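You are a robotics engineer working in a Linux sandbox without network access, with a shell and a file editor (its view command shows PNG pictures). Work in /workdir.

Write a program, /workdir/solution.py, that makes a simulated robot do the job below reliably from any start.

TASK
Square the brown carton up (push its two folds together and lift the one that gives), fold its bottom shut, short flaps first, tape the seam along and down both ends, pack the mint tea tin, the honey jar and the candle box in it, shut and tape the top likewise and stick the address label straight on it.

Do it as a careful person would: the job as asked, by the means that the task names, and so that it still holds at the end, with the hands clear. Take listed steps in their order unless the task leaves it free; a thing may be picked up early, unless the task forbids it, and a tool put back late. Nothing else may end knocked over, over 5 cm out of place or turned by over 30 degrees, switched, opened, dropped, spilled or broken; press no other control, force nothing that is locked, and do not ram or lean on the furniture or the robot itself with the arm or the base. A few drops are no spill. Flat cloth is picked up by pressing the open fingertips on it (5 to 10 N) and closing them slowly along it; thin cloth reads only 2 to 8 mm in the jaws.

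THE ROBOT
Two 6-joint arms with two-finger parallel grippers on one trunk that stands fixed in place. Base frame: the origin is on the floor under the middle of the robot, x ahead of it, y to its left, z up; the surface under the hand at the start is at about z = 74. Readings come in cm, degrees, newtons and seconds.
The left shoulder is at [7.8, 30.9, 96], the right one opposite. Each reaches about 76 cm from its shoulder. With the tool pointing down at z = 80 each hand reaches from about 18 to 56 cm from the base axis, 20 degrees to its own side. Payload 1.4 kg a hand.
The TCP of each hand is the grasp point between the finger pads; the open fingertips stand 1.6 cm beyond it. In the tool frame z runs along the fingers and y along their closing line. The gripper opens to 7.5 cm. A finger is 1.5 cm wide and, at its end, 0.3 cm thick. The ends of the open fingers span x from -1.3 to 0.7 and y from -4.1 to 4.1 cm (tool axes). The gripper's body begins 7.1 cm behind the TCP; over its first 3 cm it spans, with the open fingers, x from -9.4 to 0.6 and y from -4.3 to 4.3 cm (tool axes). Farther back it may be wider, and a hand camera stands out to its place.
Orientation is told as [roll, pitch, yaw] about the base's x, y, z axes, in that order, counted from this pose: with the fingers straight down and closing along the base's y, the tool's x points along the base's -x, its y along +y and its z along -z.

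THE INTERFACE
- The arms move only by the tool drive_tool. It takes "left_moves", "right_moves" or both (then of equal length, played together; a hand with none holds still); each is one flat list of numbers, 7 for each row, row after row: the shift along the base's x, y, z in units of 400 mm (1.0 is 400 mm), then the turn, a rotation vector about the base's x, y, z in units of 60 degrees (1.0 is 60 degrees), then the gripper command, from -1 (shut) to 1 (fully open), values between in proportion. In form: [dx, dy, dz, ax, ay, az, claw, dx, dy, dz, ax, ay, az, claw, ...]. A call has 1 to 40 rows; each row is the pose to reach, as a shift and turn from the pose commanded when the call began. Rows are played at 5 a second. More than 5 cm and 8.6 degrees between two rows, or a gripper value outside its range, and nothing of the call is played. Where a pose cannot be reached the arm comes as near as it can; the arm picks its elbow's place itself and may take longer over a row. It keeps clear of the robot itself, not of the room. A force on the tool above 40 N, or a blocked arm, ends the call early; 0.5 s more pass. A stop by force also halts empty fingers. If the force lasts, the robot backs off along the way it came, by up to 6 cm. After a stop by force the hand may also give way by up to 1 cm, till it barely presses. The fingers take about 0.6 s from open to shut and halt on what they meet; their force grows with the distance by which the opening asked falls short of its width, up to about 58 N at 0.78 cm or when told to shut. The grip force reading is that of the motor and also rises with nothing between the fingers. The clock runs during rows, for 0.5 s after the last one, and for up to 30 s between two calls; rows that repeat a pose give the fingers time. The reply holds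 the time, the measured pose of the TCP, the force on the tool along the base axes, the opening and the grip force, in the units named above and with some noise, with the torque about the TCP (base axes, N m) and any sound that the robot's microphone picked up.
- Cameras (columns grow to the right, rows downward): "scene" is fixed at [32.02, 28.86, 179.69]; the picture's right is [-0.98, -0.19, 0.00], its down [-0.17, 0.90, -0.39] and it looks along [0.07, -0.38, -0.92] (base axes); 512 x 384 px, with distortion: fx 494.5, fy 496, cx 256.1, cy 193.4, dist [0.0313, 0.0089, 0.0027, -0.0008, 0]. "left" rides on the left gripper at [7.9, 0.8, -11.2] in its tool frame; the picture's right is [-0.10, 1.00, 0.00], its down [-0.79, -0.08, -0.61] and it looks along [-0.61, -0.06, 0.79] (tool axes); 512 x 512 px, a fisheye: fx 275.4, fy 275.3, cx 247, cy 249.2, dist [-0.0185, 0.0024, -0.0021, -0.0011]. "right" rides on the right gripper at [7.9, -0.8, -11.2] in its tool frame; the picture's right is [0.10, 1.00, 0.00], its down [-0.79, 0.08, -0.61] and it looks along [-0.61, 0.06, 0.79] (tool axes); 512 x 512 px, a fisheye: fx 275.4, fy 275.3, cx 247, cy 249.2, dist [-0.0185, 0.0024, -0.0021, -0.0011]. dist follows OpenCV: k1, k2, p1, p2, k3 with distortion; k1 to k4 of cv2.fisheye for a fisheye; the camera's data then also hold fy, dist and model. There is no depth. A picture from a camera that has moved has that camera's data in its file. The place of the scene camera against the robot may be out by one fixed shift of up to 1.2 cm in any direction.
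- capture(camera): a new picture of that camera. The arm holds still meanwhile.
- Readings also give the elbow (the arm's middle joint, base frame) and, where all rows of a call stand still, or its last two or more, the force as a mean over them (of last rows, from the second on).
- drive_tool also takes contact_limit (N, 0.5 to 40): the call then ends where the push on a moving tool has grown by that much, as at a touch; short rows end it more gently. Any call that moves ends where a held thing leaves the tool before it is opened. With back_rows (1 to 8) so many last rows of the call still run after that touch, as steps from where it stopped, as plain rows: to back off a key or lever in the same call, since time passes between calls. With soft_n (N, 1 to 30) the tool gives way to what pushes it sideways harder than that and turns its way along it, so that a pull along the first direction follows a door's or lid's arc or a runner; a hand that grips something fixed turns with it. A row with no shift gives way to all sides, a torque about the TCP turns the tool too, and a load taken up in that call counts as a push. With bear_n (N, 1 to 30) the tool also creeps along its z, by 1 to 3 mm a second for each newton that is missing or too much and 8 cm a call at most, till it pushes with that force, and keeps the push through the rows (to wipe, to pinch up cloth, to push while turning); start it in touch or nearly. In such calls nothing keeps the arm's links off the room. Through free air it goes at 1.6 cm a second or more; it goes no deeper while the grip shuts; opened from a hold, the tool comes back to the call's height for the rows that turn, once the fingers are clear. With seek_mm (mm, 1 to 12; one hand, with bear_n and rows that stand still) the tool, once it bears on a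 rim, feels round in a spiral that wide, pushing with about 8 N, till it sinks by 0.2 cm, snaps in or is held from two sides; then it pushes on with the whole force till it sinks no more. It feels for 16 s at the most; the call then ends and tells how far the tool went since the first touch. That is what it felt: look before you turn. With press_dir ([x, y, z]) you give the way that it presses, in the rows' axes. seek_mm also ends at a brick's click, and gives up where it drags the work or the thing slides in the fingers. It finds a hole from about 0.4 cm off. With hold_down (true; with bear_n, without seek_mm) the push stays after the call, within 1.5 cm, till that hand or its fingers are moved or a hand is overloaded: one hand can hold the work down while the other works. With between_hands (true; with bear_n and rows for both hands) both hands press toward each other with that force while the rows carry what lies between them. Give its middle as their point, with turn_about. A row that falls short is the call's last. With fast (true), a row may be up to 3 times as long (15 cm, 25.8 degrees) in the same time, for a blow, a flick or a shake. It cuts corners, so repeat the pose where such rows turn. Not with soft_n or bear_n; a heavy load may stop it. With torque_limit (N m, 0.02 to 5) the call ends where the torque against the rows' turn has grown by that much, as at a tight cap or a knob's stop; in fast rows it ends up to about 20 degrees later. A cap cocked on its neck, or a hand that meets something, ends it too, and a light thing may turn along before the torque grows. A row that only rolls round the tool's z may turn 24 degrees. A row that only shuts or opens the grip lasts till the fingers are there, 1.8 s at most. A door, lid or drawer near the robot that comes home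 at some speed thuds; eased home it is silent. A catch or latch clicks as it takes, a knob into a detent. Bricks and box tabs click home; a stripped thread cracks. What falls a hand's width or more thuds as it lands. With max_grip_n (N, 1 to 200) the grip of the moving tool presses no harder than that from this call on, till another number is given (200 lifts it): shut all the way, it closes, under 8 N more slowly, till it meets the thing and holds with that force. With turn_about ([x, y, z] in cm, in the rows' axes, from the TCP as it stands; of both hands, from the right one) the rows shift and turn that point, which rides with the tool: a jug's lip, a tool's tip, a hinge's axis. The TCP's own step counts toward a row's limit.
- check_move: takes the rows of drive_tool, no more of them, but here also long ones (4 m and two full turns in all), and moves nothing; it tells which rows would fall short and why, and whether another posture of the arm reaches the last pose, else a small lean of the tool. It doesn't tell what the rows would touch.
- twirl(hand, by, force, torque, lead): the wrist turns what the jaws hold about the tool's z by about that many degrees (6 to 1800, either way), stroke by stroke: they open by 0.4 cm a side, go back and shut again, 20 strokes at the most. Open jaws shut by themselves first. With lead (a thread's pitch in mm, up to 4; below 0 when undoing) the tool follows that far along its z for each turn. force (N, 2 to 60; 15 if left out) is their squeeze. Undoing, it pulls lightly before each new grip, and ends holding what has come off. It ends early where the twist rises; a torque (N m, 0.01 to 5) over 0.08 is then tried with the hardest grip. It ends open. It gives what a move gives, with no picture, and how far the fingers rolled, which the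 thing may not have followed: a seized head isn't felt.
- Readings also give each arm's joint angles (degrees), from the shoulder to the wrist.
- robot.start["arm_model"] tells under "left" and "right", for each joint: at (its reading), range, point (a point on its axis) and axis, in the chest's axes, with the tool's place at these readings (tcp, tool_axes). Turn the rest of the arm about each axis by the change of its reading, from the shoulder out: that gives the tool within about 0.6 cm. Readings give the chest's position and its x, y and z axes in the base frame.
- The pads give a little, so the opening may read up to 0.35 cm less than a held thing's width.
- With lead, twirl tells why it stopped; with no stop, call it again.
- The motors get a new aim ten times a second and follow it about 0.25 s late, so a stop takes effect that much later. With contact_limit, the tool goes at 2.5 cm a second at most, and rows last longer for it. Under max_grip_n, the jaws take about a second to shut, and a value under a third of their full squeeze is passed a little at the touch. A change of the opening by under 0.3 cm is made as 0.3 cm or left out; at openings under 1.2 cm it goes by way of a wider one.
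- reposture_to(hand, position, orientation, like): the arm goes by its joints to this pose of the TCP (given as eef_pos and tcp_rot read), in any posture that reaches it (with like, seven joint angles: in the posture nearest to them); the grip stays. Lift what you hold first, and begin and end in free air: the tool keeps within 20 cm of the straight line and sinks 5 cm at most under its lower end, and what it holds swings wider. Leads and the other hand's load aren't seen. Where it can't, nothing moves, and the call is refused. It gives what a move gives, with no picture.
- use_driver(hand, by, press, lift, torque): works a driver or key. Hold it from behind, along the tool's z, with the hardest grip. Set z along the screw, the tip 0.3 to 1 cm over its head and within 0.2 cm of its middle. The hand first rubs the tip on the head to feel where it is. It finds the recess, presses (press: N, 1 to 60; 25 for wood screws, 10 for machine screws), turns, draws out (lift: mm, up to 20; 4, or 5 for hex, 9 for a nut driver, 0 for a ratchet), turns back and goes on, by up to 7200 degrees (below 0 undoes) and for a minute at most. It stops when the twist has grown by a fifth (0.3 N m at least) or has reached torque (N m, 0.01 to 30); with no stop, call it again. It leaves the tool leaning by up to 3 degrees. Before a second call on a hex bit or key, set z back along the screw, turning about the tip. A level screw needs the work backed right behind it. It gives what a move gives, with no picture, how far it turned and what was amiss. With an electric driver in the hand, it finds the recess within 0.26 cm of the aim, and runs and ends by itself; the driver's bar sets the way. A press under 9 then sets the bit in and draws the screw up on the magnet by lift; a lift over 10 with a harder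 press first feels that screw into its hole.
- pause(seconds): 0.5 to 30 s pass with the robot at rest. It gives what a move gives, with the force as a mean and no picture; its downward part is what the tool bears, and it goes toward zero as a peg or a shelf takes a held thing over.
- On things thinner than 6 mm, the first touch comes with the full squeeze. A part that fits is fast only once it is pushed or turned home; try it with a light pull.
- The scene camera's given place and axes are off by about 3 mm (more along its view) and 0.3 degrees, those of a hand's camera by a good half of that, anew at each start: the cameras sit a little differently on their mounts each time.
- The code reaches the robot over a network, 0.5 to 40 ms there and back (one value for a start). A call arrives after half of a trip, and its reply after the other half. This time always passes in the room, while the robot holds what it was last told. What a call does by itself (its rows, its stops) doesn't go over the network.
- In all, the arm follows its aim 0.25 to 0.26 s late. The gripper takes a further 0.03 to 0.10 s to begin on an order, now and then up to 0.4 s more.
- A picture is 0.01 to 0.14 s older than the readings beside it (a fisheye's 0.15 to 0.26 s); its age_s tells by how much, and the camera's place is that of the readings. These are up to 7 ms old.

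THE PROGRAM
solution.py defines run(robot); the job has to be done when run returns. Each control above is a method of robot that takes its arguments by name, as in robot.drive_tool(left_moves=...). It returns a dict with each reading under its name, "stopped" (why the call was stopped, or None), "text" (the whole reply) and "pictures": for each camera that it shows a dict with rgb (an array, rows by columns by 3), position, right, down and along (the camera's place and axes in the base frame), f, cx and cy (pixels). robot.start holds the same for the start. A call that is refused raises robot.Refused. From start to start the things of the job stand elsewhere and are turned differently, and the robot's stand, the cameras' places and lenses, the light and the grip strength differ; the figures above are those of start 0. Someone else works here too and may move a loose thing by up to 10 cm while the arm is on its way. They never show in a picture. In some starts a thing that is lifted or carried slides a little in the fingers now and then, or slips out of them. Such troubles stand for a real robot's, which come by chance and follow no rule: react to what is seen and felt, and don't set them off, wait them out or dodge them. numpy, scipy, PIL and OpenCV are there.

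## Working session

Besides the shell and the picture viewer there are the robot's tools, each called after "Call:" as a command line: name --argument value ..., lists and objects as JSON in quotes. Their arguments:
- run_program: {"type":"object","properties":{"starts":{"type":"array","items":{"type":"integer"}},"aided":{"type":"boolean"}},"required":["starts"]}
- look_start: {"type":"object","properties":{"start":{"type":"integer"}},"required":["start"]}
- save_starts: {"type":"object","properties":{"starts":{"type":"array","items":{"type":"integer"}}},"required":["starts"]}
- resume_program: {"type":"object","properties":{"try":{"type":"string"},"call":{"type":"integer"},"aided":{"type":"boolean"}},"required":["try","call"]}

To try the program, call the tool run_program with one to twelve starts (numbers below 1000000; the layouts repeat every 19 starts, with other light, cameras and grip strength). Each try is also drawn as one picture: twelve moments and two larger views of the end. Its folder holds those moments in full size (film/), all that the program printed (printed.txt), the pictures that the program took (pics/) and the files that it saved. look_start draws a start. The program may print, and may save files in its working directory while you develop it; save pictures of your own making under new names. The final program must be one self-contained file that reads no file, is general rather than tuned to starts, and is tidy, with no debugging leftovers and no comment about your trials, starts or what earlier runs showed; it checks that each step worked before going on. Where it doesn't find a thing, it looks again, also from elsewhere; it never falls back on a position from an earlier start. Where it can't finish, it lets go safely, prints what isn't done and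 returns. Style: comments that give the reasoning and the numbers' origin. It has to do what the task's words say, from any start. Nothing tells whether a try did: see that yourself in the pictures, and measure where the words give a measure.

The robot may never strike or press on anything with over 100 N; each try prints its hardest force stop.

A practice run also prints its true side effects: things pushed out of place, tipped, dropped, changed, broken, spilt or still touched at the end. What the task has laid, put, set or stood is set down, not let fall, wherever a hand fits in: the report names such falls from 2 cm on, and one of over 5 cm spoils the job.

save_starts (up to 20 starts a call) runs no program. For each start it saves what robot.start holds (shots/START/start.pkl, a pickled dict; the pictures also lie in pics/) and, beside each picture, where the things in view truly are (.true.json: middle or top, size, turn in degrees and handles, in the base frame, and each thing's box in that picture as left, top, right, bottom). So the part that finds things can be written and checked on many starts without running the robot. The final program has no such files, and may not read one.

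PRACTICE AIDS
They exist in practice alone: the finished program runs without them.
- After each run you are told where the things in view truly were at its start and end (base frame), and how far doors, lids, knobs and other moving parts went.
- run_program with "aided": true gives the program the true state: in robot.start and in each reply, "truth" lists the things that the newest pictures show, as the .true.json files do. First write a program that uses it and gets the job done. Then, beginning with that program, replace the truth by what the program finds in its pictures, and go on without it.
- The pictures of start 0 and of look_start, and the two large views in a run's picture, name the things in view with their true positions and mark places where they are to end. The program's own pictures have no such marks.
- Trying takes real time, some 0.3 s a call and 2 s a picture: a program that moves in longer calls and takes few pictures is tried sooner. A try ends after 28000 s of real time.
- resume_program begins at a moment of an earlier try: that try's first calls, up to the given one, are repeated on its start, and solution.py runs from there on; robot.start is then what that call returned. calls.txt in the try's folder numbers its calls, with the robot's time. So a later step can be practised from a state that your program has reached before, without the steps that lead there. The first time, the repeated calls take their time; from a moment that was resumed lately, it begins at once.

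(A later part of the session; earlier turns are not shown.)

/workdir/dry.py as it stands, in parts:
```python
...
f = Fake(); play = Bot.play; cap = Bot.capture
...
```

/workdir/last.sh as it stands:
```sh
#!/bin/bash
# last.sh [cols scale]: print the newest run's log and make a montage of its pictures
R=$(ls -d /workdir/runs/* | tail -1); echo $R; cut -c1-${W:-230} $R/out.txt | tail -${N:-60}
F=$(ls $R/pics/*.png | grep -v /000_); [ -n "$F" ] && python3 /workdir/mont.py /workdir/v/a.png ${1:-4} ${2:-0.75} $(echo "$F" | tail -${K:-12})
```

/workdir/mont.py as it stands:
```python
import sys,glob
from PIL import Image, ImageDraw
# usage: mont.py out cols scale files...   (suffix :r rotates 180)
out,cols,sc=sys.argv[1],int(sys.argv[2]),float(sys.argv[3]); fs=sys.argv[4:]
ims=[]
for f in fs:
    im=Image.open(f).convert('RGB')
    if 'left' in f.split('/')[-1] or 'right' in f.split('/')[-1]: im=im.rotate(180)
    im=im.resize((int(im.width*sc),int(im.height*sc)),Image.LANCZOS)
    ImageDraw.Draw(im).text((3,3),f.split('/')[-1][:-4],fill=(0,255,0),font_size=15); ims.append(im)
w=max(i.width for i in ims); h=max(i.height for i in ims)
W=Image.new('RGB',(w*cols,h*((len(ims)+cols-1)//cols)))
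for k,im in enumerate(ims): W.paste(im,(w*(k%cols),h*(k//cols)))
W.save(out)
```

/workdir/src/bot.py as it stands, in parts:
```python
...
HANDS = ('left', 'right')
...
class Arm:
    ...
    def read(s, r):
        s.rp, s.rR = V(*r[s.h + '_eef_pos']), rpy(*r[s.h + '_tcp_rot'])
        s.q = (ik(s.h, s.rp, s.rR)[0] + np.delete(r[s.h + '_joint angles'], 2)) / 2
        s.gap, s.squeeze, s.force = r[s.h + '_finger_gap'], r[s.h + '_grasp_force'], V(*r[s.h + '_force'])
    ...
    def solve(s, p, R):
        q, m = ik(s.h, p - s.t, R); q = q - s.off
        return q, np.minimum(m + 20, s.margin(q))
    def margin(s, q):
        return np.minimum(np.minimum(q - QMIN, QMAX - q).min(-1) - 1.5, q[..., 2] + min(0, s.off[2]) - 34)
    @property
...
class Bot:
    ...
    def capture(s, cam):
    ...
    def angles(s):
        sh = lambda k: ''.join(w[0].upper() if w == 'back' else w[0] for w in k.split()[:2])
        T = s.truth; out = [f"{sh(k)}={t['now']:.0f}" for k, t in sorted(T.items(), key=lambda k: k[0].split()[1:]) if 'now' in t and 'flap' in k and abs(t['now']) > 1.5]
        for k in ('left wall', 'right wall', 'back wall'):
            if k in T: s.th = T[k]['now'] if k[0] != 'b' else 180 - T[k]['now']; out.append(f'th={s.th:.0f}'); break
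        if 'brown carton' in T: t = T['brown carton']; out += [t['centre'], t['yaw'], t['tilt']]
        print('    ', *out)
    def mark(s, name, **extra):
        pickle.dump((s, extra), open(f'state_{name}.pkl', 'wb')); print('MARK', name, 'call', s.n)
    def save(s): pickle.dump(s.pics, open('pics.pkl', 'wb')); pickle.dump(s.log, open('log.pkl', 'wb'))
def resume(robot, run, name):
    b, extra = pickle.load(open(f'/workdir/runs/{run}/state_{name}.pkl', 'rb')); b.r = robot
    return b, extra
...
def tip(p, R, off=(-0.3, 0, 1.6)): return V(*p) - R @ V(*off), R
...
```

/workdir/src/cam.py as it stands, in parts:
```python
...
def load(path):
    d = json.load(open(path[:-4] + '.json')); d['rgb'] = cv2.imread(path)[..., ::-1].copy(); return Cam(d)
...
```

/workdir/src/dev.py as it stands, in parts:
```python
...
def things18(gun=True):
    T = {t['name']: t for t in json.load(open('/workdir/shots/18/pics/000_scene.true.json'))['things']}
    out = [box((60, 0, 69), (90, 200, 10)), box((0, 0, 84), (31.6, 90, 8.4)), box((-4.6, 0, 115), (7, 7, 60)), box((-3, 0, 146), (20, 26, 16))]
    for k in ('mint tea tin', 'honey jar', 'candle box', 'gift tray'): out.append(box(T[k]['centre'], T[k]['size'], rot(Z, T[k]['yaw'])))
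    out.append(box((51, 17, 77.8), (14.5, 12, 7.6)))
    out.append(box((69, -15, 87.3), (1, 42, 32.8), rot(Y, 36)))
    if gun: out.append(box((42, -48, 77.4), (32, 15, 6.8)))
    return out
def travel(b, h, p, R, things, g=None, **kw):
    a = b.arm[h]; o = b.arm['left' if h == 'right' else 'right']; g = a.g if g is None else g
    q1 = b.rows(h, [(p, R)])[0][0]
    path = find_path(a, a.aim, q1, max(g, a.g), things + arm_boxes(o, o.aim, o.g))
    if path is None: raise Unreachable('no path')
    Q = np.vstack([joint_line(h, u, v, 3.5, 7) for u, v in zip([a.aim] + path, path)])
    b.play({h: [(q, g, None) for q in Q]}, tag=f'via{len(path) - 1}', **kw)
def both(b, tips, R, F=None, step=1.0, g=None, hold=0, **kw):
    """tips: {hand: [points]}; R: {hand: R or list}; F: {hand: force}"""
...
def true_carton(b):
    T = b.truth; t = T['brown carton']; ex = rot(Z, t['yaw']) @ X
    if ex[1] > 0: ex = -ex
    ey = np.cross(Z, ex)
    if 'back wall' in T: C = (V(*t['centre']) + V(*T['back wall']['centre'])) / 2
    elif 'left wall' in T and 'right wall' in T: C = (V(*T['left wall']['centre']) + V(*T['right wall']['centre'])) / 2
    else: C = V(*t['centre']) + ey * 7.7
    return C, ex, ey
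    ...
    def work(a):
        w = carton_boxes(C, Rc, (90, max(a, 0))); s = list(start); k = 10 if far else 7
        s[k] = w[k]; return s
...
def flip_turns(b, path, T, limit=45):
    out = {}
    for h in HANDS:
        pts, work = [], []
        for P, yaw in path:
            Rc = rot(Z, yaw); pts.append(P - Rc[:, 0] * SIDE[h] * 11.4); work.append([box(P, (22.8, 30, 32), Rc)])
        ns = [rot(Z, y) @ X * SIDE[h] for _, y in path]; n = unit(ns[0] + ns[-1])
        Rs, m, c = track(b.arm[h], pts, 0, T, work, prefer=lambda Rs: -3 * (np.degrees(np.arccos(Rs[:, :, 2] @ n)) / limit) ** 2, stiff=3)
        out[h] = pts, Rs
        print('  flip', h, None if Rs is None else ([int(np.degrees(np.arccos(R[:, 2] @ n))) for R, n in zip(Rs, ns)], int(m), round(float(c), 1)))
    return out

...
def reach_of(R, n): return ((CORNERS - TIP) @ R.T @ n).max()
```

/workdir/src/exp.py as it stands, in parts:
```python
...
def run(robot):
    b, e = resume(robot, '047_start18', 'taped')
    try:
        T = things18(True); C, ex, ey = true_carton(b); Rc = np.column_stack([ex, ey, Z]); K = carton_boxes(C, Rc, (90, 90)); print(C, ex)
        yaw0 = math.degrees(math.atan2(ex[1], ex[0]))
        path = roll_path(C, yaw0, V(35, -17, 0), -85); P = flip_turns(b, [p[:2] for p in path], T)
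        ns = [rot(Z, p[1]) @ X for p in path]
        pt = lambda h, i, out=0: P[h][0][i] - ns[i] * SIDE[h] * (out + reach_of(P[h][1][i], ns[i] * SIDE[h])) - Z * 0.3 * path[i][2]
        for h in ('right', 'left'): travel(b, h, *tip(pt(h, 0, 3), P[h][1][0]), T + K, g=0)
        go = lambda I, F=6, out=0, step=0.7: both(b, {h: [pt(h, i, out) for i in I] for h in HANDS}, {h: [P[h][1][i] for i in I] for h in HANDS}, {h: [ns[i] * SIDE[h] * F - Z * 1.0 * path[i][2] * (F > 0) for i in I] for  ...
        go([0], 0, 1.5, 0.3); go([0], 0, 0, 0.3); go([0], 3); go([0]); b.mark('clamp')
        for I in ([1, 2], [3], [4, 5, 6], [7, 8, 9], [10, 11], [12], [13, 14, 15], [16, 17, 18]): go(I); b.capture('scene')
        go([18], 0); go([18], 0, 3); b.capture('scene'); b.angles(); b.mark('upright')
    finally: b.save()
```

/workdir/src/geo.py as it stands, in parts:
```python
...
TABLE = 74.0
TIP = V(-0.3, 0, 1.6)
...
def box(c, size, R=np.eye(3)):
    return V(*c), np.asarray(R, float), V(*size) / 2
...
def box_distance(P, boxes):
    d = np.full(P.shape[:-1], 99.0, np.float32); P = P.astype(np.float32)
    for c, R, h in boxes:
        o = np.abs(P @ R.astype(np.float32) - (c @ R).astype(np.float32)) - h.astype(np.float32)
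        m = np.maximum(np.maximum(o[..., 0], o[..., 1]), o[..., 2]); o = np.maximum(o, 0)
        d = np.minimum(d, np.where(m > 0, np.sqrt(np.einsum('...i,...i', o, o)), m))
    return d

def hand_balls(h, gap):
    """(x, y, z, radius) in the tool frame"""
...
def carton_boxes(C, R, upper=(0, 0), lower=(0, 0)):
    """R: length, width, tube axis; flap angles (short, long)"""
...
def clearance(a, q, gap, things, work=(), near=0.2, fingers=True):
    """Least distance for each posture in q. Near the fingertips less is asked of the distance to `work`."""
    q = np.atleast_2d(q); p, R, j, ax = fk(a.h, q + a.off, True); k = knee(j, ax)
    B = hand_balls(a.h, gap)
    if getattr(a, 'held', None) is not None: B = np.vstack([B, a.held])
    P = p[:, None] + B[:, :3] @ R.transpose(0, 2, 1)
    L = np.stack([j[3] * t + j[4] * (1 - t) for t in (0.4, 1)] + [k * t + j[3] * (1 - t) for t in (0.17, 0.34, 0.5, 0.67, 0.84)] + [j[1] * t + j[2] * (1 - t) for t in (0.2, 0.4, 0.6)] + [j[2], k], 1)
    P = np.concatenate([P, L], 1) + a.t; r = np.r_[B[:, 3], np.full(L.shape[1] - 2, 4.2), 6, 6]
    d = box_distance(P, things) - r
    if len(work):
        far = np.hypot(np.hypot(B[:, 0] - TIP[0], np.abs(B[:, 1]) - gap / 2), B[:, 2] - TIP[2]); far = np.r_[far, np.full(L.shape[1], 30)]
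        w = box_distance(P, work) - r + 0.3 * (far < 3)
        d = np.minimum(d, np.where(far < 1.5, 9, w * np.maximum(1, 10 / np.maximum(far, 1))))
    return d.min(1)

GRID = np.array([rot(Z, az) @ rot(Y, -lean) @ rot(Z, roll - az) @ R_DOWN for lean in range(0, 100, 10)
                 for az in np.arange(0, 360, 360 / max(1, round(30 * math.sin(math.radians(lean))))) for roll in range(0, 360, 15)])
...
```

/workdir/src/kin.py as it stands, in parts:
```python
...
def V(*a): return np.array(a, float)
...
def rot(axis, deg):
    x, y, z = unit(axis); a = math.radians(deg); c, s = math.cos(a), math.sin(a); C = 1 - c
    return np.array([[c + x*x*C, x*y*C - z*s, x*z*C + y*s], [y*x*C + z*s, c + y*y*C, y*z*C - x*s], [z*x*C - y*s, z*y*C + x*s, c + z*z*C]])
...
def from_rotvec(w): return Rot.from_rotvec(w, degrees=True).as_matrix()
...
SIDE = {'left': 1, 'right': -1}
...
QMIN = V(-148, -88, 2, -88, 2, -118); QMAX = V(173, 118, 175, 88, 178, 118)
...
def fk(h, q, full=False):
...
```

View /workdir/v/a.png

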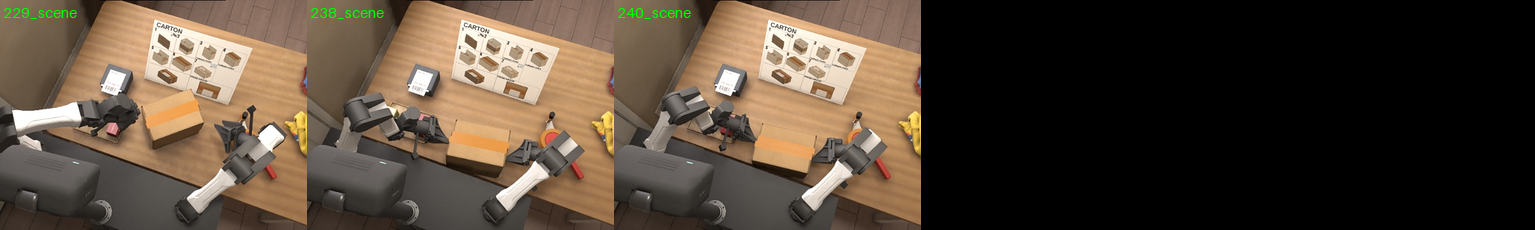

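```bash
cd /workdir && python3 - <<'EOF'
import pickle, sys, glob; sys.path.insert(0,'src')
from dev import *
L = pickle.load(open('runs/050_start18/log.pkl','rb'))
for h,q,c,F,T in L[-6:]:
    p,R,j,ax = fk(h,q,True); B = hand_balls(h,0); P = p + B[:,:3]@R.T
    d = box_distance(P,[box((0, 0, 84), (31.6, 90, 8.4))]) - B[:,3]; i = d.argmin()
    print(h[0], q.round(0), (q-c).round(1), 'j4', j[3], 'w', j[4], 'near', B[i], d[i].round(1), 'z', R[:,2], 'x', R[:,0])
s = pickle.load(open('shots/18/start.pkl','rb')); print(s['arm_model']['right'])
EOF
ls runs/050_start18/film
```

```text
l [ 42.  30. 153. -71.  56.  97.] [-0.9  1.6  0.4  1.1  0.1  0.3] j4 [20.86 16.61 94.15] w [25.98 12.   91.41] near [  8.3   0.8 -11.7   2.6] 2.5 z [ 0.19 -0.93 -0.31] x [-0.9  -0.29  0.32]
r [-33.  50. 111.  78.  42. -71.] [-0.1  0.9 -0.9 -6.1  0.4 -1.6] j4 [ 36.3  -49.46  91.81] w [ 31.   -46.05  87.92] near [  8.3  -0.8 -11.7   2.6] -0.2 z [-0.08  0.93 -0.35] x [-0.99 -0.12 -0.09]
l [ 37.  40. 144. -66.  42.  99.] [-0.6 -0.3  1.2 -0.1  0.8 -1. ] j4 [24.57 15.88 91.23] w [29.76 11.93 87.71] near [  8.3   0.8 -11.7   2.6] 1.9 z [ 0.02 -0.95 -0.32] x [-0.85 -0.18  0.49]
r [-29.  46. 111.  75.  47. -70.] [-1.1  0.9 -1.   0.4  0.9 -1.2] j4 [ 37.79 -47.3   94.16] w [ 32.71 -44.54  89.53] near [  8.3  -0.8 -11.7   2.6] 1.5 z [-0.17  0.87 -0.46] x [-0.96 -0.26 -0.13]
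l [ 37.  36. 146. -67.  48.  96.] [  1.4   6.2   3.5  -1.7 -12.9  10. ] j4 [23.91 16.39 92.55] w [29.24 12.34 89.39] near [  8.3   0.8 -11.7   2.6] 1.9 z [ 0.13 -0.94 -0.32] x [-0.89 -0.25  0.38]
r [-31.  48. 111.  75.  41. -73.] [ -8.    1.7  14.7  -0.2   7.7 -21.9] j4 [ 36.7  -48.71  93.14] w [ 31.57 -45.59  88.8 ] near [  8.3  -0.8 -11.7   2.6] 0.7 z [-0.07  0.92 -0.39] x [-0.97 -0.15 -0.18]
{'at': [34.12, 19.81, 0.0, 82.0, 77.38, 89.28, 33.36], 'range': [[-148.0, 173.0], [-88.0, 118.0], [0.0, 0.0], [2.0, 175.0], [-88.0, 88.0], [2.0, 178.0], [-118.0, 118.0]], 'point': [[6.0, -30.0, -4.09], [7.65, -28.88, 0.0], [7.65, -28.88, 0.0], [15.06, -23.86, 24.84], [35.93, -9.72, 25.69], [39.29, -7.45, 18.35], [36.04, -9.6, 14.77]], 'axis': [[0.0, 0.0, 1.0], [-0.5609, 0.8279, 0.0], [0.0, 0.0, 0.0], [-0.5609, 0.8279, 0.0], [-0.5609, 0.8279, 0.0], [-0.8278, -0.5608, -0.014], [0.0045, 0.0183, -0.9998]], 'slides': [False, False, False, False, False, False, False], 'tcp': [31.7, -9.42, 1.65], 'tool_axes': [[-0.9999, -0.0132, -0.0048], [-0.0132, 0.9997, 0.0183], [0.0045, 0.0183, -0.9998]]}
00_382s.png
01_382s.png
02_382s.png
03_382s.png
04_406s.png
05_406s.png
06_406s.png
07_406s.png
08_407s.png
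09_407s.png
10_409s.png
11_409s.png
```

```bash
cd /workdir && python3 - <<'EOF'
s = open('src/geo.py').read()
s = s.replace("""    return d.min(1)

GRID""", """    p, R = fk(a.h, q); B = B[-7:] if getattr(a, 'held', None) is None else hand_balls(a.h, gap)[-7:]
    own = box_distance(p[:, None] + B[:, :3] @ R.transpose(0, 2, 1), [box((0, 0, 84), (31.6, 90, 8.4))]) - B[:, 3] - 1
    return np.minimum(d.min(1), own.min(1))

GRID""")
open('src/geo.py', 'w').write(s)
EOF
sed -i 's/V(35, -17, 0), -85/V(37, -17, 0), -85/' src/exp.py; sed -i 's/work, prefer=lambda Rs: -3 \* (np.degrees(np.arccos(Rs\[:, :, 2\] @ n)) \/ limit) \*\* 2, stiff=3)/work, prefer=lambda Rs: -3 * (np.degrees(np.arccos(Rs[:, :, 2] @ n)) \/ limit) ** 2, stiff=10)/' src/dev.py; python3 dry.py
```

```text
  flip left ([33, 33, 20, 20, 21, 21, 21, 21, 21, 21, 21, 26, 26, 20, 21, 21, 21, 21, 21], 9, 2.4)
  flip right ([43, 43, 21, 21, 20, 26, 26, 32, 32, 32, 32, 21, 33, 20, 20, 20, 20, 20, 20], 8, 1.1)
MARK clamp call 177
MARK upright call 196
DRY OK
```

Call:
resume_program --try "047_start18" --call 171 --aided true

```text
start 18: the program ran to its end; ended at 432 s after 25 calls; force stops 0; side effects: none; picture: runs/051_start18/film.png
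truly, at the start (base frame, cm): brown carton middle [40.7, -8.1, 74.2], turned -85.0 degrees; mint tea tin middle [31.5, 24.4, 78.0], turned -90.0 degrees; brown carton inside top [36.5, -8.5, 81.8], turned -85.0 degrees; honey jar middle [31.5, 17.0, 77.8], turned -90.0 degrees; candle box middle [31.5, 9.6, 77.1], turned 0.0 degrees; address label middle [49.4, 17.0, 81.5], turned -90.0 degrees; brown carton front bottom flap middle [32.1, -8.8, 74.2], turned to 0.0 degrees (shut 90.0, open 0.0); brown carton left bottom flap middle [32.2, -5.3, 74.8], turned to 0.0 degrees (shut 90.0, open 0.0); brown carton left wall middle [40.4, -4.6, 74.8], turned to 2.0 degrees (shut 90.0, open 0.0); brown carton back bottom flap middle [33.3, -23.8, 75.1], turned to 0.0 degrees (shut 90.0, open 0.0); brown carton back wall middle [41.9, -23.1, 75.1], turned to 178.0 degrees (shut 90.0, open 0.0); brown carton left top flap middle [48.7, -4.0, 74.8], turned to 0.0 degrees (shut 90.0, open 0.0); brown carton front top flap middle [49.3, -7.4, 74.2], turned to 0.0 degrees (shut 90.0, open 0.0); brown carton back top flap middle [50.5, -22.4, 75.1], turned to 0.0 degrees (shut 90.0, open 0.0); gift tray middle [31.5, 17.0, 74.7], turned -90.0 degrees; leaflet middle [69.0, -15.0, 87.3], turned -90.0 degrees
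truly, at the end (base frame, cm): brown carton middle [43.7, -19.0, 86.4], turned -65.0 degrees; mint tea tin middle [31.5, 24.4, 78.0], turned -90.0 degrees; brown carton inside top [50.6, -15.7, 90.6], turned -65.0 degrees; honey jar middle [31.5, 17.0, 77.8], turned -90.0 degrees; candle box middle [31.5, 9.6, 77.1], turned 0.0 degrees; address label middle [49.4, 17.0, 81.5], turned -90.0 degrees; brown carton left top flap middle [46.0, -6.0, 78.2], turned to 1.3 degrees (shut 90.0, open 0.0); brown carton left wall middle [46.0, -5.9, 86.4], turned to 87.4 degrees (shut 90.0, open 0.0); brown carton right top flap middle [55.5, -26.1, 78.2], turned to 0.1 degrees (shut 90.0, open 0.0); brown carton left bottom flap middle [47.4, -9.4, 90.3], turned to 98.5 degrees (shut 90.0, open 0.0); brown carton front top flap middle [43.7, -19.0, 77.8], turned to 0.2 degrees (shut 90.0, open 0.0); brown carton right wall middle [55.6, -26.1, 86.4], turned to 87.4 degrees (shut 90.0, open 0.0); red tape gun middle [42.2, -50.7, 76.9], turned 45.0 degrees; brown carton right bottom flap middle [54.1, -22.6, 90.5], turned to 94.6 degrees (shut 90.0, open 0.0); brown carton back top flap middle [57.7, -13.0, 77.8], turned to 1.9 degrees (shut 90.0, open 0.0); label feeder middle [52.0, 17.0, 77.7], turned -90.0 degrees
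truly, parts that move: brown carton front bottom flap turns from 90 (shut) to 0 (open) degrees: 0 at the start, 0 to 90.4 on the way, 90.4 at the end; brown carton left bottom flap turns from 90 (shut) to 0 (open) degrees: 0 at the start, 0 to 99 on the way, 98.5 at the end; brown carton left wall turns from 90 (shut) to 0 (open) degrees: 2 at the start, 2 to 87.5 on the way, 87.4 at the end; brown carton back bottom flap turns from 90 (shut) to 0 (open) degrees: 0 at the start, 0 to 90.4 on the way, 90.4 at the end; brown carton back wall turns from 90 (shut) to 0 (open) degrees: 178 at the start, 92.5 to 178 on the way, 92.6 at the end; brown carton left top flap turns from 90 (shut) to 0 (open) degrees: 0 at the start, 0 to 1.3 on the way, 1.3 at the end; brown carton front top flap turns from 90 (shut) to 0 (open) degrees: 0 at the start, 0 to 1.6 on the way, 0.2 at the end; brown carton back top flap turns from 90 (shut) to 0 (open) degrees: 0 at the start, -0.5 to 3.2 on the way, 1.9 at the end
wall 70
```

```bash
cd /workdir && W=130 N=46 ./last.sh 5 0.6
```

```text
/workdir/runs/051_start18
[175]  l 32.8 -3.2 84.6 e -0.4 0.4 -0.8 r 1 2 0 F -2 4 3
[175]  r 47.8 -24.5 84.6 e 0.3 -0.6 -0.4 r -1 -1 -0 F 6 -6 -2
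     lb=99 rb=95 fb=90 Bb=90 th=88 [33.7, -17.6, 86.4] -54.0 90
[176]  l 32.8 -3.2 84.6 e -0.3 0.4 -0.9 r 1 2 1 F -5 6 4
[176]  r 47.8 -24.5 84.6 e 0.3 -0.5 -0.5 r -1 -1 -0 F 4 -5 -2
     lb=99 rb=95 fb=90 Bb=90 th=88 [33.6, -17.5, 86.4] -55.0 90
[177]  l 32.8 -3.2 84.6 e -0.1 0.5 -0.9 r 2 1 1 F -6 8 3
[177]  r 47.8 -24.5 84.6 e 0.2 -0.4 -0.5 r -1 -1 -0 F 8 -8 -2
     lb=99 rb=95 fb=90 Bb=90 th=88 [33.4, -17.4, 86.4] -57.0 90
MARK clamp call 177
[178]  l 28.5 -4.7 87.0 e -0.7 -0.4 0.2 r -1 -0 -2 F -0 -0 -3
[178]  r 30.3 -30.7 87.2 e 0.4 0.7 -0.2 r 1 -0 -1 F 3 -2 -3
     lb=99 rb=95 fb=90 Bb=90 th=88 [28.9, -17.9, 86.4] -79.0 90
[180]  l 28.5 -4.7 84.2 e -0.5 -0.8 0.6 r -1 -1 -2 F -1 3 3
[180]  r 30.3 -30.7 84.4 e 0.0 0.7 0.9 r 1 2 -1 F -3 3 4
   !! None ['the right forearm leant on something, up to 5 N']
     lb=99 rb=95 fb=90 Bb=90 th=88 [29.0, -18.4, 86.4] -78.0 90
[182]  l 37.5 -3.8 86.9 e -0.8 -1.2 0.9 r -2 -1 -3 F -4 2 2
[182]  r 38.9 -29.9 86.8 e -0.6 1.0 0.2 r 2 3 1 F -4 2 2
   !! None ['the right forearm leant on something, up to 4 N']
     lb=99 rb=95 fb=90 Bb=90 th=88 [35.5, -19.7, 86.4] -65.0 90
[184]  l 45.9 -3.0 82.1 e -1.2 -1.4 0.3 r -1 -0 -3 F -4 2 4
[184]  r 47.5 -29.0 82.3 e -0.8 1.3 0.4 r 3 3 0 F -7 2 2
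     lb=99 rb=95 fb=90 Bb=90 Bt=3 th=88 [43.5, -19.8, 86.4] -60.0 90
[186]  l 29.1 -4.6 84.8 e 0.3 -1.2 1.3 r -3 -3 -1 F 2 -2 -4
[186]  r 30.6 -30.6 85.0 e 0.0 1.0 0.6 r 2 2 -1 F -0 1 1
     lb=98 fb=90 rb=95 Bb=90 th=87 [43.7, -19.0, 86.4] -65.0 90
[188]  l 29.1 -4.6 82.0 e -0.0 -1.0 1.2 r -2 -2 -2 F -1 3 3
[188]  r 30.8 -30.6 82.4 e 0.0 1.2 0.6 r 2 1 -2 F 3 -3 -2
   !! None ['the right forearm leant on something, up to 6 N']
     lb=98 fb=90 rb=95 Bb=90 th=87 [43.7, -19.0, 86.4] -65.0 90
[190]  l 36.2 -3.9 85.1 e -0.8 -1.3 0.9 r -2 -1 -3 F -1 -1 -4
[190]  r 38.0 -30.0 85.1 e -0.2 0.8 0.2 r 1 1 0 F -4 2 2
     lb=98 fb=90 rb=95 Bb=90 Bt=2 th=87 [43.7, -19.0, 86.4] -65.0 90
[192]  l 43.8 -3.2 81.7 e -0.9 -1.5 0.8 r -2 -1 -3 F -4 1 3
[192]  r 45.5 -29.3 81.7 e 0.0 0.8 0.5 r 1 0 0 F -5 2 3
     lb=98 fb=90 rb=95 Bt=2 th=87 [43.7, -19.0, 86.4] -65.0 90
[194]  l 43.8 -3.2 81.7 e 0.1 -0.3 0.4 r -1 -0 -1 F -1 0 2
[194]  r 45.5 -29.3 81.7 e 0.3 0.4 0.4 r 1 0 -0 F -4 3 2
   !! None ['the right forearm leant on something, up to 6 N']
     lb=98 rb=95 fb=90 Bt=2 th=87 [43.7, -19.0, 86.4] -65.0 90
[195]  l 43.5 -0.2 81.7 e 0.2 0.1 -0.4 r 0 0 0 F 2 -2 -3
[195]  r 45.8 -32.3 81.7 e 1.3 -0.6 -1.9 r -3 -7 -0 F -8 7 2
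     lb=98 rb=95 Bt=2 th=87 [43.7, -19.0, 86.4] -65.0 90
     lb=98 rb=95 Bt=2 th=87 [43.7, -19.0, 86.4] -65.0 90
MARK upright call 196
```

View /workdir/v/a.png

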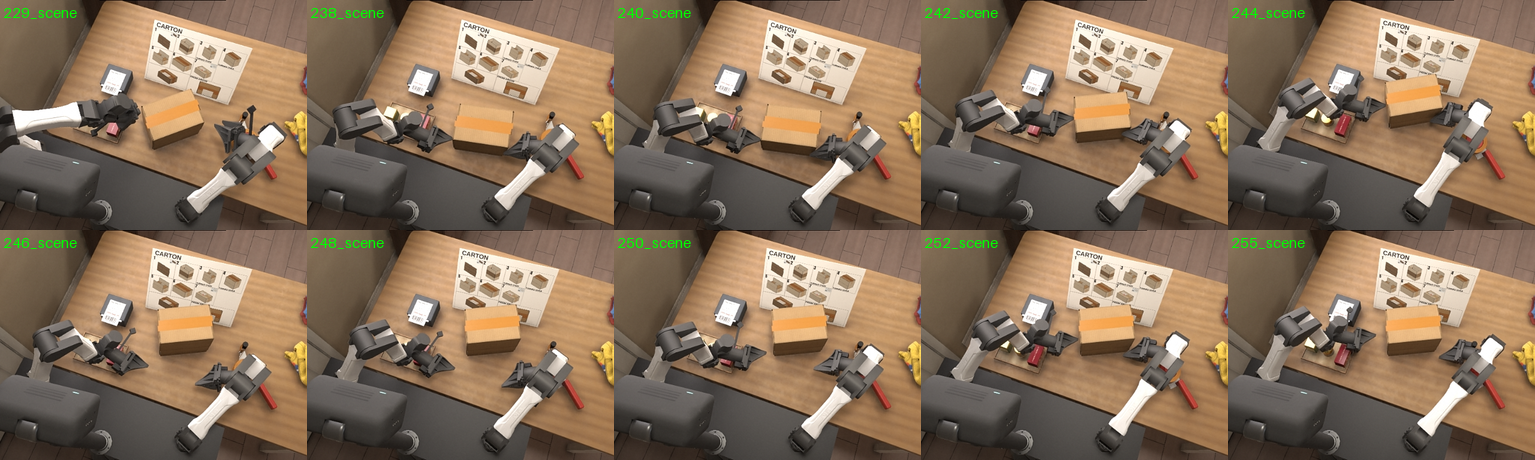

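```bash
cd /workdir && python3 - <<'EOF'
import pickle, sys, glob; sys.path.insert(0,'src')
from dev import *
off = V(0.13, -1.08, 0.48, 10.61, -2.74, -1.46)
for h,q,c,F,T in pickle.load(open('runs/051_start18/log.pkl','rb')):
    if h == 'right':
        p,R,j,ax = fk(h,q+off,True); t = V(3.95, -0.9, -1.1)
        print(q.round(0), (q-c).round(1), 'j4', (j[3]+t).round(0), 'w', (j[4]+t).round(0), 'x', R[:,0].round(1))
EOF
grep -l "leant" runs/*/out.txt | head -20; cp runs/051_start18/film/11* v/b.png
```

```text
[-14.  66.  60.  77.  27. -48.] [-0.3 -1.7  1.5 -2.9  1.3  2.2] j4 [ 58. -43.  97.] w [ 54. -42.  91.] x [-1.  -0.1 -0.2]
[-13.  62.  67.  73.  27. -48.] [-0.4  1.5 -0.3  0.5  1.3 -0.7] j4 [ 57. -42.  98.] w [ 53. -41.  91.] x [-1.  -0.1 -0.2]
[-13.  58.  74.  66.  26. -45.] [-1.   1.4 -0.3 -0.8  1.4 -0.6] j4 [ 55. -41.  98.] w [ 52. -40.  91.] x [-1.  -0.1 -0.3]
[-12.  58.  74.  66.  26. -45.] [-1.6  1.3 -0.6 -2.9  1.5 -0.7] j4 [ 55. -41.  98.] w [ 52. -40.  91.] x [-1.  -0.1 -0.3]
[-12.  58.  74.  66.  26. -45.] [-2.2  1.1 -1.  -4.6  1.6 -1.1] j4 [ 55. -41.  98.] w [ 52. -40.  91.] x [-1.  -0.1 -0.3]
[-27.  48. 106.  78.  45. -39.] [ 0.3  1.5 -0.6 -1.6 -0.6 -0.7] j4 [ 44. -48.  94.] w [ 38. -45.  91.] x [-0.9 -0.   0.4]
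[-27.  51. 106.  76.  46. -39.] [ 0.1 -2.1  0.9  2.1 -0.4 -0.4] j4 [ 43. -48.  92.] w [ 38. -45.  88.] x [-0.9 -0.   0.5]
[-26.  39. 107.  60.  26. -46.] [-0.4 -1.1  0.9  0.6  1.3  0.8] j4 [ 43. -47.  99.] w [ 40. -45.  93.] x [-1.   0.1 -0.2]
[-16.  52.  84.  54.  32. -40.] [-0.9 -1.1  0.7  1.5  1.1 -1.2] j4 [ 52. -43.  98.] w [ 50. -42.  91.] x [-1.  -0.1 -0.3]
[-27.  51. 105.  77.  45. -39.] [ 0.6 -1.  -0.2 -0.9 -0.8 -1. ] j4 [ 44. -48.  92.] w [ 38. -45.  89.] x [-0.9 -0.   0.5]
[-22.  48. 105.  68.  50. -39.] [-0.3  1.1 -0.1  0.8 -0.9  0.5] j4 [ 45. -45.  94.] w [ 40. -43.  89.] x [-0.9 -0.1  0.3]
[-24.  51.  95.  74.  33. -51.] [-0.5 -1.2  0.7 -0.9  1.3 -0.8] j4 [ 48. -47.  95.] w [ 42. -45.  90.] x [-1. -0.  0.]
[-18.  66.  70.  77.  29. -44.] [-0.8 -2.1  0.7 -0.8  1.1 -0.8] j4 [ 55. -46.  93.] w [ 50. -44.  88.] x [-1. -0.  0.]
[-19.  66.  70.  77.  29. -44.] [ 0.2 -1.4  0.4  0.  -0.2 -0.6] j4 [ 55. -46.  93.] w [ 50. -45.  88.] x [-1.  0.  0.]
[-23.  70.  62.  77.  33. -49.] [ 0.3 -1.9  1.6 -8.7 -0.9  0.7] j4 [ 55. -50.  93.] w [ 51. -48.  87.] x [-1.  -0.  -0.1]
runs/026_start18/out.txt
runs/045_start18/out.txt
runs/046_start18/out.txt
runs/047_start18/out.txt
runs/051_start18/out.txt
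```

View /workdir/runs/051_start18/film.png

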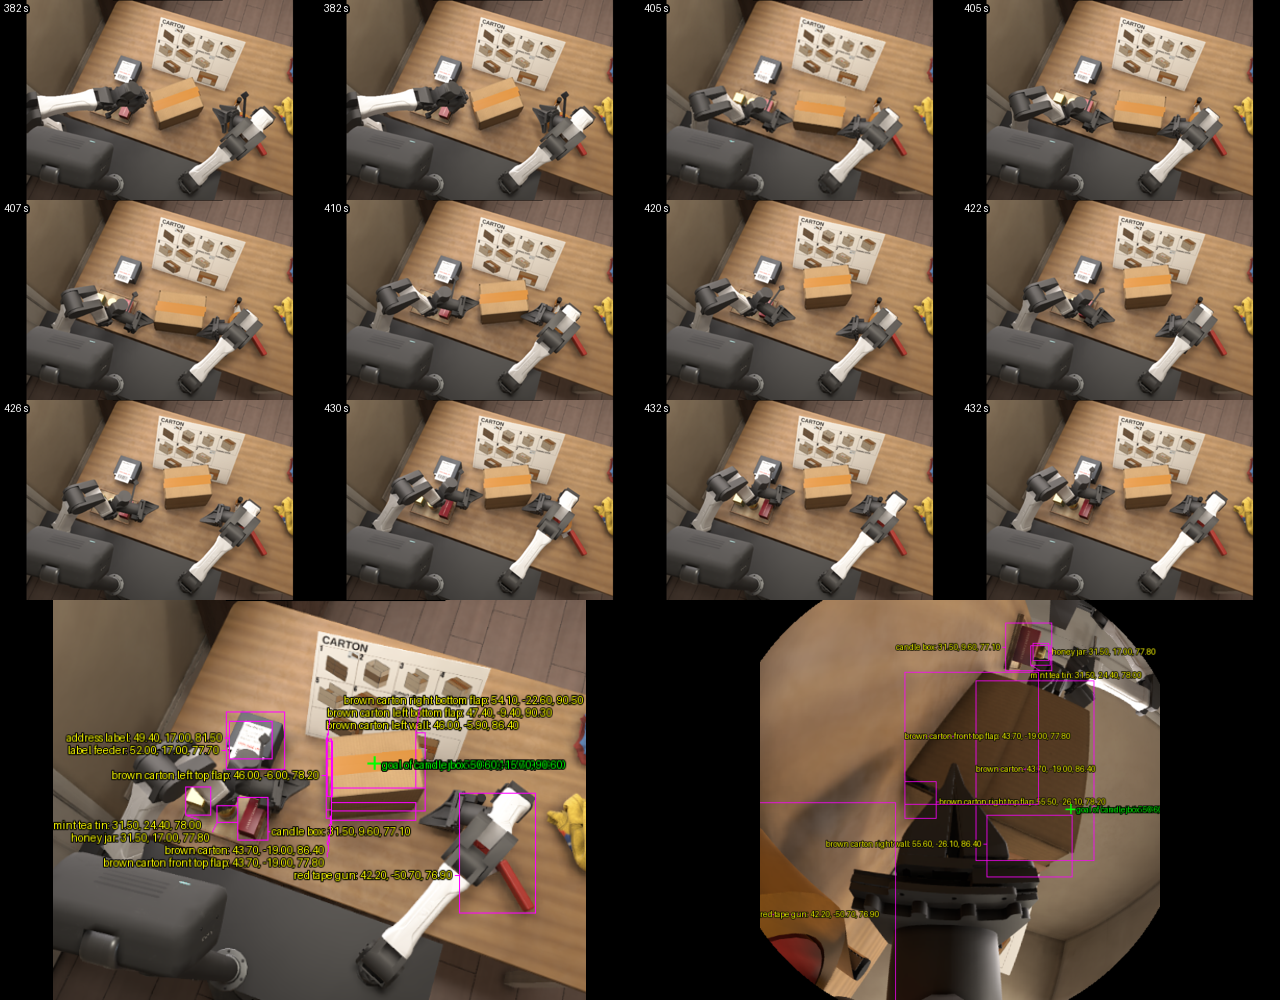

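```bash
cd /workdir && python3 - <<'EOF'
s = open('src/bot.py').read()
s = s.replace("return np.minimum(np.minimum(q - QMIN, QMAX - q).min(-1) - 1.5, q[..., 2] + min(0, s.off[2]) - 34)",
 "return np.minimum(np.minimum(q + np.minimum(s.off, 0) - QMIN, QMAX - q - np.maximum(s.off, 0)).min(-1) - 1.5, q[..., 2] + min(0, s.off[2]) - 34)")
open('src/bot.py', 'w').write(s)
open('src/dev.py', 'a').write('''
def steady_turn(a, points, frames, gap, things, work, prefer=None, at=TIP, want=12):
    points, frames = np.array(points), np.array(frames)
    def score(Rs, keep):
        RR = frames[None] @ Rs[:, None]; q, m = a.solve(points[None] - RR @ at, RR); m = m.min(1)
        s = -np.maximum(2 - 2 * m / want, 0) ** 2 + (0 if prefer is None else prefer(Rs)); s[m < 1] = -99
        ok = np.argsort(-s)[:keep]; ok = ok[s[ok] > -99]
        if not len(ok): return -99, None, 0, 0
        c = np.min([clearance(a, q[ok, i], gap, things, work[i]) for i in range(len(points))], 0)
        tot = s[ok] - 9 * np.maximum(2 - c, 0) ** 2; i = tot.argmax()
        return tot[i], Rs[ok[i]], m[ok[i]], c[i]
    best = score(GRID, 500); rng = np.random.default_rng(0)
    if best[1] is not None:
        for sd in (5, 2.5): best = max(best, score(from_rotvec(rng.normal(0, sd, (80, 3))) @ best[1], 80), key=lambda b: b[0])
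    return best
def roll_path(C0, yaw0, M, yaw1, w=2.3):
    ey = rot(Z, yaw1) @ Y; out = [(C0 - Z * w, yaw0, 0)]; M = V(*M[:2], TABLE)
    for back, up in ((7.85, 12.3 - w), (5.2 + w, 7.85)):
        r = math.hypot(back, up); a0 = -math.degrees(math.atan2(back, up))
        arc = lambda a: (ey * math.sin(math.radians(a)) + Z * math.cos(math.radians(a))) * r
        for a1 in (a0, a0 + 45):
            E = M - ey * ((arc(a1) + arc(a1 + 45)) @ ey) / 2
            out += [(out[-1][0] + Z * 2, out[-1][1], 0), (E + arc(a1) + Z * 2, yaw1, 0)] + [(E + arc(a1 + a), yaw1, 1) for a in (0, 15, 30, 45)]
    return out
''')
EOF
cat > src/exp.py <<'EOF'
from dev import *
def run(robot):
    b, e = resume(robot, '047_start18', 'taped')
    try:
        T = things18(True); C, ex, ey = true_carton(b); Rc = np.column_stack([ex, ey, Z]); K = carton_boxes(C, Rc, (90, 90)); print(C, ex)
        yaw0 = math.degrees(math.atan2(ex[1], ex[0]))
        path = roll_path(C, yaw0, V(39, -16, 0), -70); Fr = [rot(Z, p[1]) for p in path]; R = {}; P = {}
        for h in HANDS:
            P[h] = [p[0] - f[:, 0] * SIDE[h] * 11.4 for p, f in zip(path, Fr)]
            s, R[h], m, c = steady_turn(b.arm[h], P[h], Fr, 0, T, [[box(p[0], (22.8, 30, 32), f)] for p, f in zip(path, Fr)], lambda Rs: -3 * (np.degrees(np.arccos(Rs[:, 0, 2] * SIDE[h])) / 45) ** 2, want=16)
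            print(h, R[h][:, 2], R[h][:, 0], m, c)
        pt = lambda h, i, out=0: P[h][i] - Fr[i][:, 0] * SIDE[h] * (out + reach_of(R[h], X * SIDE[h])) - Z * 0.2 * path[i][2]
        for h in ('right', 'left'): travel(b, h, *tip(pt(h, 0, 3), Fr[0] @ R[h]), T + K, g=0)
        go = lambda I, F=11, out=0, step=0.7: both(b, {h: [pt(h, i, out) for i in I] for h in HANDS}, {h: [Fr[i] @ R[h] for i in I] for h in HANDS}, {h: [Fr[i][:, 0] * SIDE[h] * F - Z * 1.5 * path[i][2] * (F > 0) for i in I] for h in HANDS}, step=step)
        go([0], 0, 1.5, 0.3); go([0], 0, 0.3, 0.3); go([0], 3); go([0], 7); go([0]); b.mark('clamp')
        for k in range(4): go([6 * k + 1, 6 * k + 2]); go(range(6 * k + 3, 6 * k + 7)); b.capture('scene')
        go([24], 5); go([24], 0); go([24], 0, 3); b.capture('scene'); b.angles(); b.mark('upright')
    finally: b.save()
EOF
python3 dry.py
```

```text
left [ 0.9  -0.04 -0.43] [-0.05  0.98 -0.19] 18.45963250470065 2.1276092529296875
right [-0.69  0.61 -0.38] [-0.57 -0.79 -0.23] 14.043896207442657 1.9838513374328612
MARK clamp call 178
MARK upright call 194
DRY OK
```

Call:
resume_program --try "047_start18" --call 171 --aided true

```text
start 18: the program ran to its end; ended at 434 s after 23 calls; force stops 0; side effects: none; picture: runs/052_start18/film.png
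truly, at the start (base frame, cm): brown carton middle [40.7, -8.1, 74.2], turned -85.0 degrees; mint tea tin middle [31.5, 24.4, 78.0], turned -90.0 degrees; brown carton inside top [36.5, -8.5, 81.8], turned -85.0 degrees; honey jar middle [31.5, 17.0, 77.8], turned -90.0 degrees; candle box middle [31.5, 9.6, 77.1], turned 0.0 degrees; address label middle [49.4, 17.0, 81.5], turned -90.0 degrees; brown carton front bottom flap middle [32.1, -8.8, 74.2], turned to 0.0 degrees (shut 90.0, open 0.0); brown carton left bottom flap middle [32.2, -5.3, 74.8], turned to 0.0 degrees (shut 90.0, open 0.0); brown carton left wall middle [40.4, -4.6, 74.8], turned to 2.0 degrees (shut 90.0, open 0.0); brown carton back bottom flap middle [33.3, -23.8, 75.1], turned to 0.0 degrees (shut 90.0, open 0.0); brown carton back wall middle [41.9, -23.1, 75.1], turned to 178.0 degrees (shut 90.0, open 0.0); brown carton left top flap middle [48.7, -4.0, 74.8], turned to 0.0 degrees (shut 90.0, open 0.0); brown carton front top flap middle [49.3, -7.4, 74.2], turned to 0.0 degrees (shut 90.0, open 0.0); brown carton back top flap middle [50.5, -22.4, 75.1], turned to 0.0 degrees (shut 90.0, open 0.0); gift tray middle [31.5, 17.0, 74.7], turned -90.0 degrees; leaflet middle [69.0, -15.0, 87.3], turned -90.0 degrees
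truly, at the end (base frame, cm): brown carton middle [34.2, -14.9, 89.5], turned -62.0 degrees; candle box middle [31.5, 9.6, 77.1], turned 0.0 degrees; address label middle [49.4, 17.0, 81.5], turned -90.0 degrees; brown carton right wall middle [39.5, -25.1, 81.9], turned to 87.6 degrees (shut 90.0, open 0.0); brown carton left bottom flap middle [34.3, -6.8, 82.0], turned to 97.6 degrees (shut 90.0, open 0.0); brown carton left wall middle [29.1, -5.3, 81.8], turned to 87.6 degrees (shut 90.0, open 0.0); brown carton right top flap middle [32.2, -28.9, 81.9], turned to 0.5 degrees (shut 90.0, open 0.0); brown carton front bottom flap middle [38.4, -12.7, 85.7], turned to 90.4 degrees (shut 90.0, open 0.0); brown carton back bottom flap middle [38.7, -13.3, 78.0], turned to 90.4 degrees (shut 90.0, open 0.0); brown carton back wall middle [34.5, -15.5, 74.2], turned to 92.4 degrees (shut 90.0, open 0.0); brown carton left top flap middle [21.9, -9.2, 81.8], turned to 1.2 degrees (shut 90.0, open 0.0); gift tray middle [31.5, 17.0, 74.7], turned -90.0 degrees; red tape gun middle [41.9, -50.5, 76.9], turned 46.0 degrees; label feeder middle [52.0, 17.0, 77.7], turned -90.0 degrees; brown carton back top flap middle [26.8, -19.5, 74.3], turned to 1.2 degrees (shut 90.0, open 0.0); brown carton front top flap middle [26.5, -19.0, 89.5], turned to 1.1 degrees (shut 90.0, open 0.0)
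truly, parts that move: brown carton front bottom flap turns from 90 (shut) to 0 (open) degrees: 0 at the start, 0 to 90.4 on the way, 90.4 at the end; brown carton left bottom flap turns from 90 (shut) to 0 (open) degrees: 0 at the start, 0 to 99 on the way, 97.6 at the end; brown carton left wall turns from 90 (shut) to 0 (open) degrees: 2 at the start, 2 to 87.6 on the way, 87.6 at the end; brown carton back bottom flap turns from 90 (shut) to 0 (open) degrees: 0 at the start, 0 to 90.4 on the way, 90.4 at the end; brown carton back wall turns from 90 (shut) to 0 (open) degrees: 178 at the start, 92.4 to 178 on the way, 92.4 at the end; brown carton left top flap turns from 90 (shut) to 0 (open) degrees: 0 at the start, 0 to 1.3 on the way, 1.2 at the end; brown carton front top flap turns from 90 (shut) to 0 (open) degrees: 0 at the start, 0 to 1.6 on the way, 1.1 at the end; brown carton back top flap turns from 90 (shut) to 0 (open) degrees: 0 at the start, -0.5 to 4.9 on the way, 1.2 at the end
wall 75
```

```bash
cd /workdir && W=130 N=46 ./last.sh 3 0.6
```

```text
/workdir/runs/052_start18
     lb=99 rb=95 fb=90 Bb=90 th=88 [34.0, -18.0, 86.4] -50.0 90
[176]  l 32.3 -3.6 84.7 e -0.3 0.6 -0.8 r 2 1 0 F -6 6 4
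[176]  r 47.7 -24.4 84.6 e 0.2 -0.4 -0.4 r -1 -1 -0 F 7 -6 -2
     lb=99 rb=95 fb=90 Bb=90 th=88 [33.9, -18.0, 86.4] -51.0 90
[177]  l 32.3 -3.6 84.7 e -0.2 0.6 -0.9 r 2 1 0 F -7 9 3
[177]  r 47.7 -24.4 84.6 e 0.2 -0.3 -0.5 r -1 -1 -0 F 8 -8 -2
     lb=99 rb=95 fb=90 Bb=90 th=88 [33.8, -17.8, 86.4] -52.0 90
[178]  l 32.3 -3.6 84.7 e -0.0 0.6 -0.8 r 2 1 0 F -9 11 2
[178]  r 47.7 -24.4 84.6 e 0.1 -0.2 -0.5 r -1 -1 -0 F 7 -10 -2
     lb=99 rb=95 fb=90 Bb=90 th=88 [33.7, -17.8, 86.4] -52.0 90
MARK clamp call 178
[179]  l 30.5 -5.2 86.6 e 0.2 0.2 -0.3 r 0 0 1 F -5 9 -5
[179]  r 37.9 -30.1 86.5 e -0.7 0.2 -0.2 r -0 1 1 F 5 -11 -3
     lb=99 rb=95 fb=90 Bb=90 th=88 [28.1, -19.3, 86.5] -70.0 90
[180]  l 39.3 -2.0 87.1 e 0.2 0.1 0.1 r -0 -0 1 F -6 10 2
[180]  r 46.7 -26.9 87.0 e -0.7 0.3 -0.4 r -0 2 1 F -1 -6 2
     rb=95 lb=99 Bb=90 fb=90 th=88 [29.9, -17.5, 86.4] -73.0 90
[182]  l 30.9 -5.1 89.3 e -0.0 -0.5 0.1 r -0 0 -1 F 0 6 -2
[182]  r 38.3 -30.0 89.2 e -0.2 -0.1 -0.4 r -1 1 0 F 7 -11 -2
     rb=95 lb=99 Bb=90 fb=90 th=87 [22.3, -22.0, 86.3] -68.0 81
[183]  l 38.9 -2.2 82.3 e 0.1 -0.3 0.3 r -1 -1 -0 F -5 8 4
[183]  r 46.2 -27.1 82.2 e -1.0 0.7 -0.4 r 1 3 1 F -1 -7 2
     rb=94 lb=99 Bb=90 fb=90 th=87 [26.7, -17.5, 86.4] -77.0 90
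[185]  l 31.3 -5.0 84.5 e 2.0 -2.1 4.3 r -7 -7 -0 F 6 -1 -4
[185]  r 38.6 -29.8 84.4 e -0.8 1.4 0.5 r 3 4 1 F 7 -5 -1
     lb=98 rb=94 Bb=90 fb=90 th=87 [18.6, -20.9, 86.1] -75.0 76
[186]  l 38.5 -2.3 85.3 e 0.0 -2.5 3.2 r -5 -5 -4 F -3 2 0
[186]  r 45.9 -27.2 85.2 e -2.3 2.6 0.2 r 5 7 3 F -3 2 2
     rb=94 Bb=90 lb=98 fb=90 th=88 [20.6, -20.4, 86.4] -70.0 90
[188]  l 31.3 -4.9 87.5 e 0.4 -3.0 4.8 r -9 -6 -4 F 4 -3 -4
[188]  r 38.7 -29.8 87.4 e -1.9 2.4 1.1 r 6 8 1 F 4 -2 -2
     lb=98 rb=94 Bb=90 fb=90 th=88 [18.4, -19.1, 86.4] -78.0 90
[189]  l 38.5 -2.3 81.9 e 2.4 -3.5 8.4 r -11 -15 -3 F 0 1 7
[189]  r 45.8 -27.2 81.8 e -2.7 2.6 0.1 r 5 8 3 F -4 1 4
     lb=98 Bb=90 rb=94 fb=90 Bt=5 th=88 [25.3, -17.1, 91.8] -84.0 117
[191]  l 38.5 -2.3 81.9 e 1.0 -1.7 2.5 r -4 -5 -2 F -0 0 0
[191]  r 45.8 -27.2 81.8 e -1.6 1.9 -0.3 r 3 5 2 F -2 2 0
     lb=98 rb=94 Bb=90 fb=90 Bt=2 th=88 [29.2, -16.3, 93.3] -72.0 152
[192]  l 38.5 -2.3 81.9 e 0.7 -0.9 1.2 r -2 -3 -2 F -1 0 1
[192]  r 45.8 -27.2 81.8 e -0.3 0.6 -0.3 r 1 1 1 F -2 1 0
     lb=98 rb=94 fb=90 Bb=90 th=88 [34.2, -14.9, 89.5] -62.0 180
[193]  l 37.4 0.5 81.9 e 0.1 0.0 -0.3 r 0 0 0 F 2 -3 -4
[193]  r 46.9 -30.0 81.8 e 0.1 0.2 0.1 r 0 -0 -0 F -3 4 2
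     lb=98 rb=94 fb=90 Bb=90 th=88 [34.2, -14.9, 89.5] -62.0 180
     lb=98 rb=94 fb=90 Bb=90 th=88 [34.2, -14.9, 89.5] -62.0 180
MARK upright call 194
```

View /workdir/v/a.png

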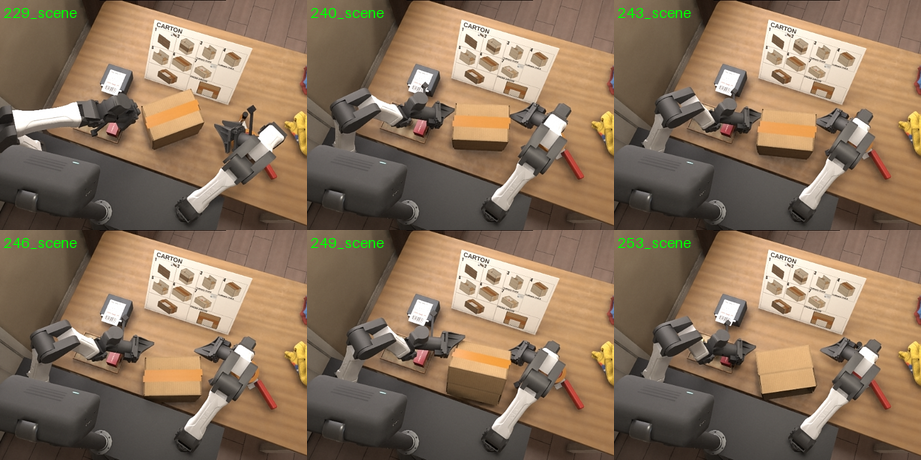

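```bash
cd /workdir && python3 - <<'EOF'
import cv2, glob, numpy as np
fs = sorted(glob.glob('runs/052_start18/film/*.png')); print(fs)
ims = [cv2.imread(f) for f in fs[2:8]]; print(ims[0].shape)
ims = [cv2.resize(i[110:290, 170:420], None, fx=2, fy=2, interpolation=cv2.INTER_CUBIC) for i in ims]
cv2.imwrite('v/a.png', np.vstack([np.hstack(ims[:3]), np.hstack(ims[3:])]))
EOF
sed -n '172,186p' runs/052_start18/calls.txt | tr '\n' ';'
```

```text
['runs/052_start18/film/00_382s.png', 'runs/052_start18/film/01_382s.png', 'runs/052_start18/film/02_382s.png', 'runs/052_start18/film/03_403s.png', 'runs/052_start18/film/04_407s.png', 'runs/052_start18/film/05_415s.png', 'runs/052_start18/film/06_415s.png', 'runs/052_start18/film/07_423s.png', 'runs/052_start18/film/08_431s.png', 'runs/052_start18/film/09_434s.png', 'runs/052_start18/film/10_434s.png', 'runs/052_start18/film/11_434s.png']
(400, 640, 3)
172 388.5 s drive_tool;173 392.9 s drive_tool;174 394.6 s drive_tool;175 395.9 s drive_tool;176 396.6 s drive_tool;177 397.3 s drive_tool;178 398.1 s drive_tool;179 402.6 s drive_tool;180 406.9 s drive_tool;181 406.9 s capture;182 410.9 s drive_tool;183 415.2 s drive_tool;184 415.2 s capture;185 419.0 s drive_tool;186 423.3 s drive_tool;
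```

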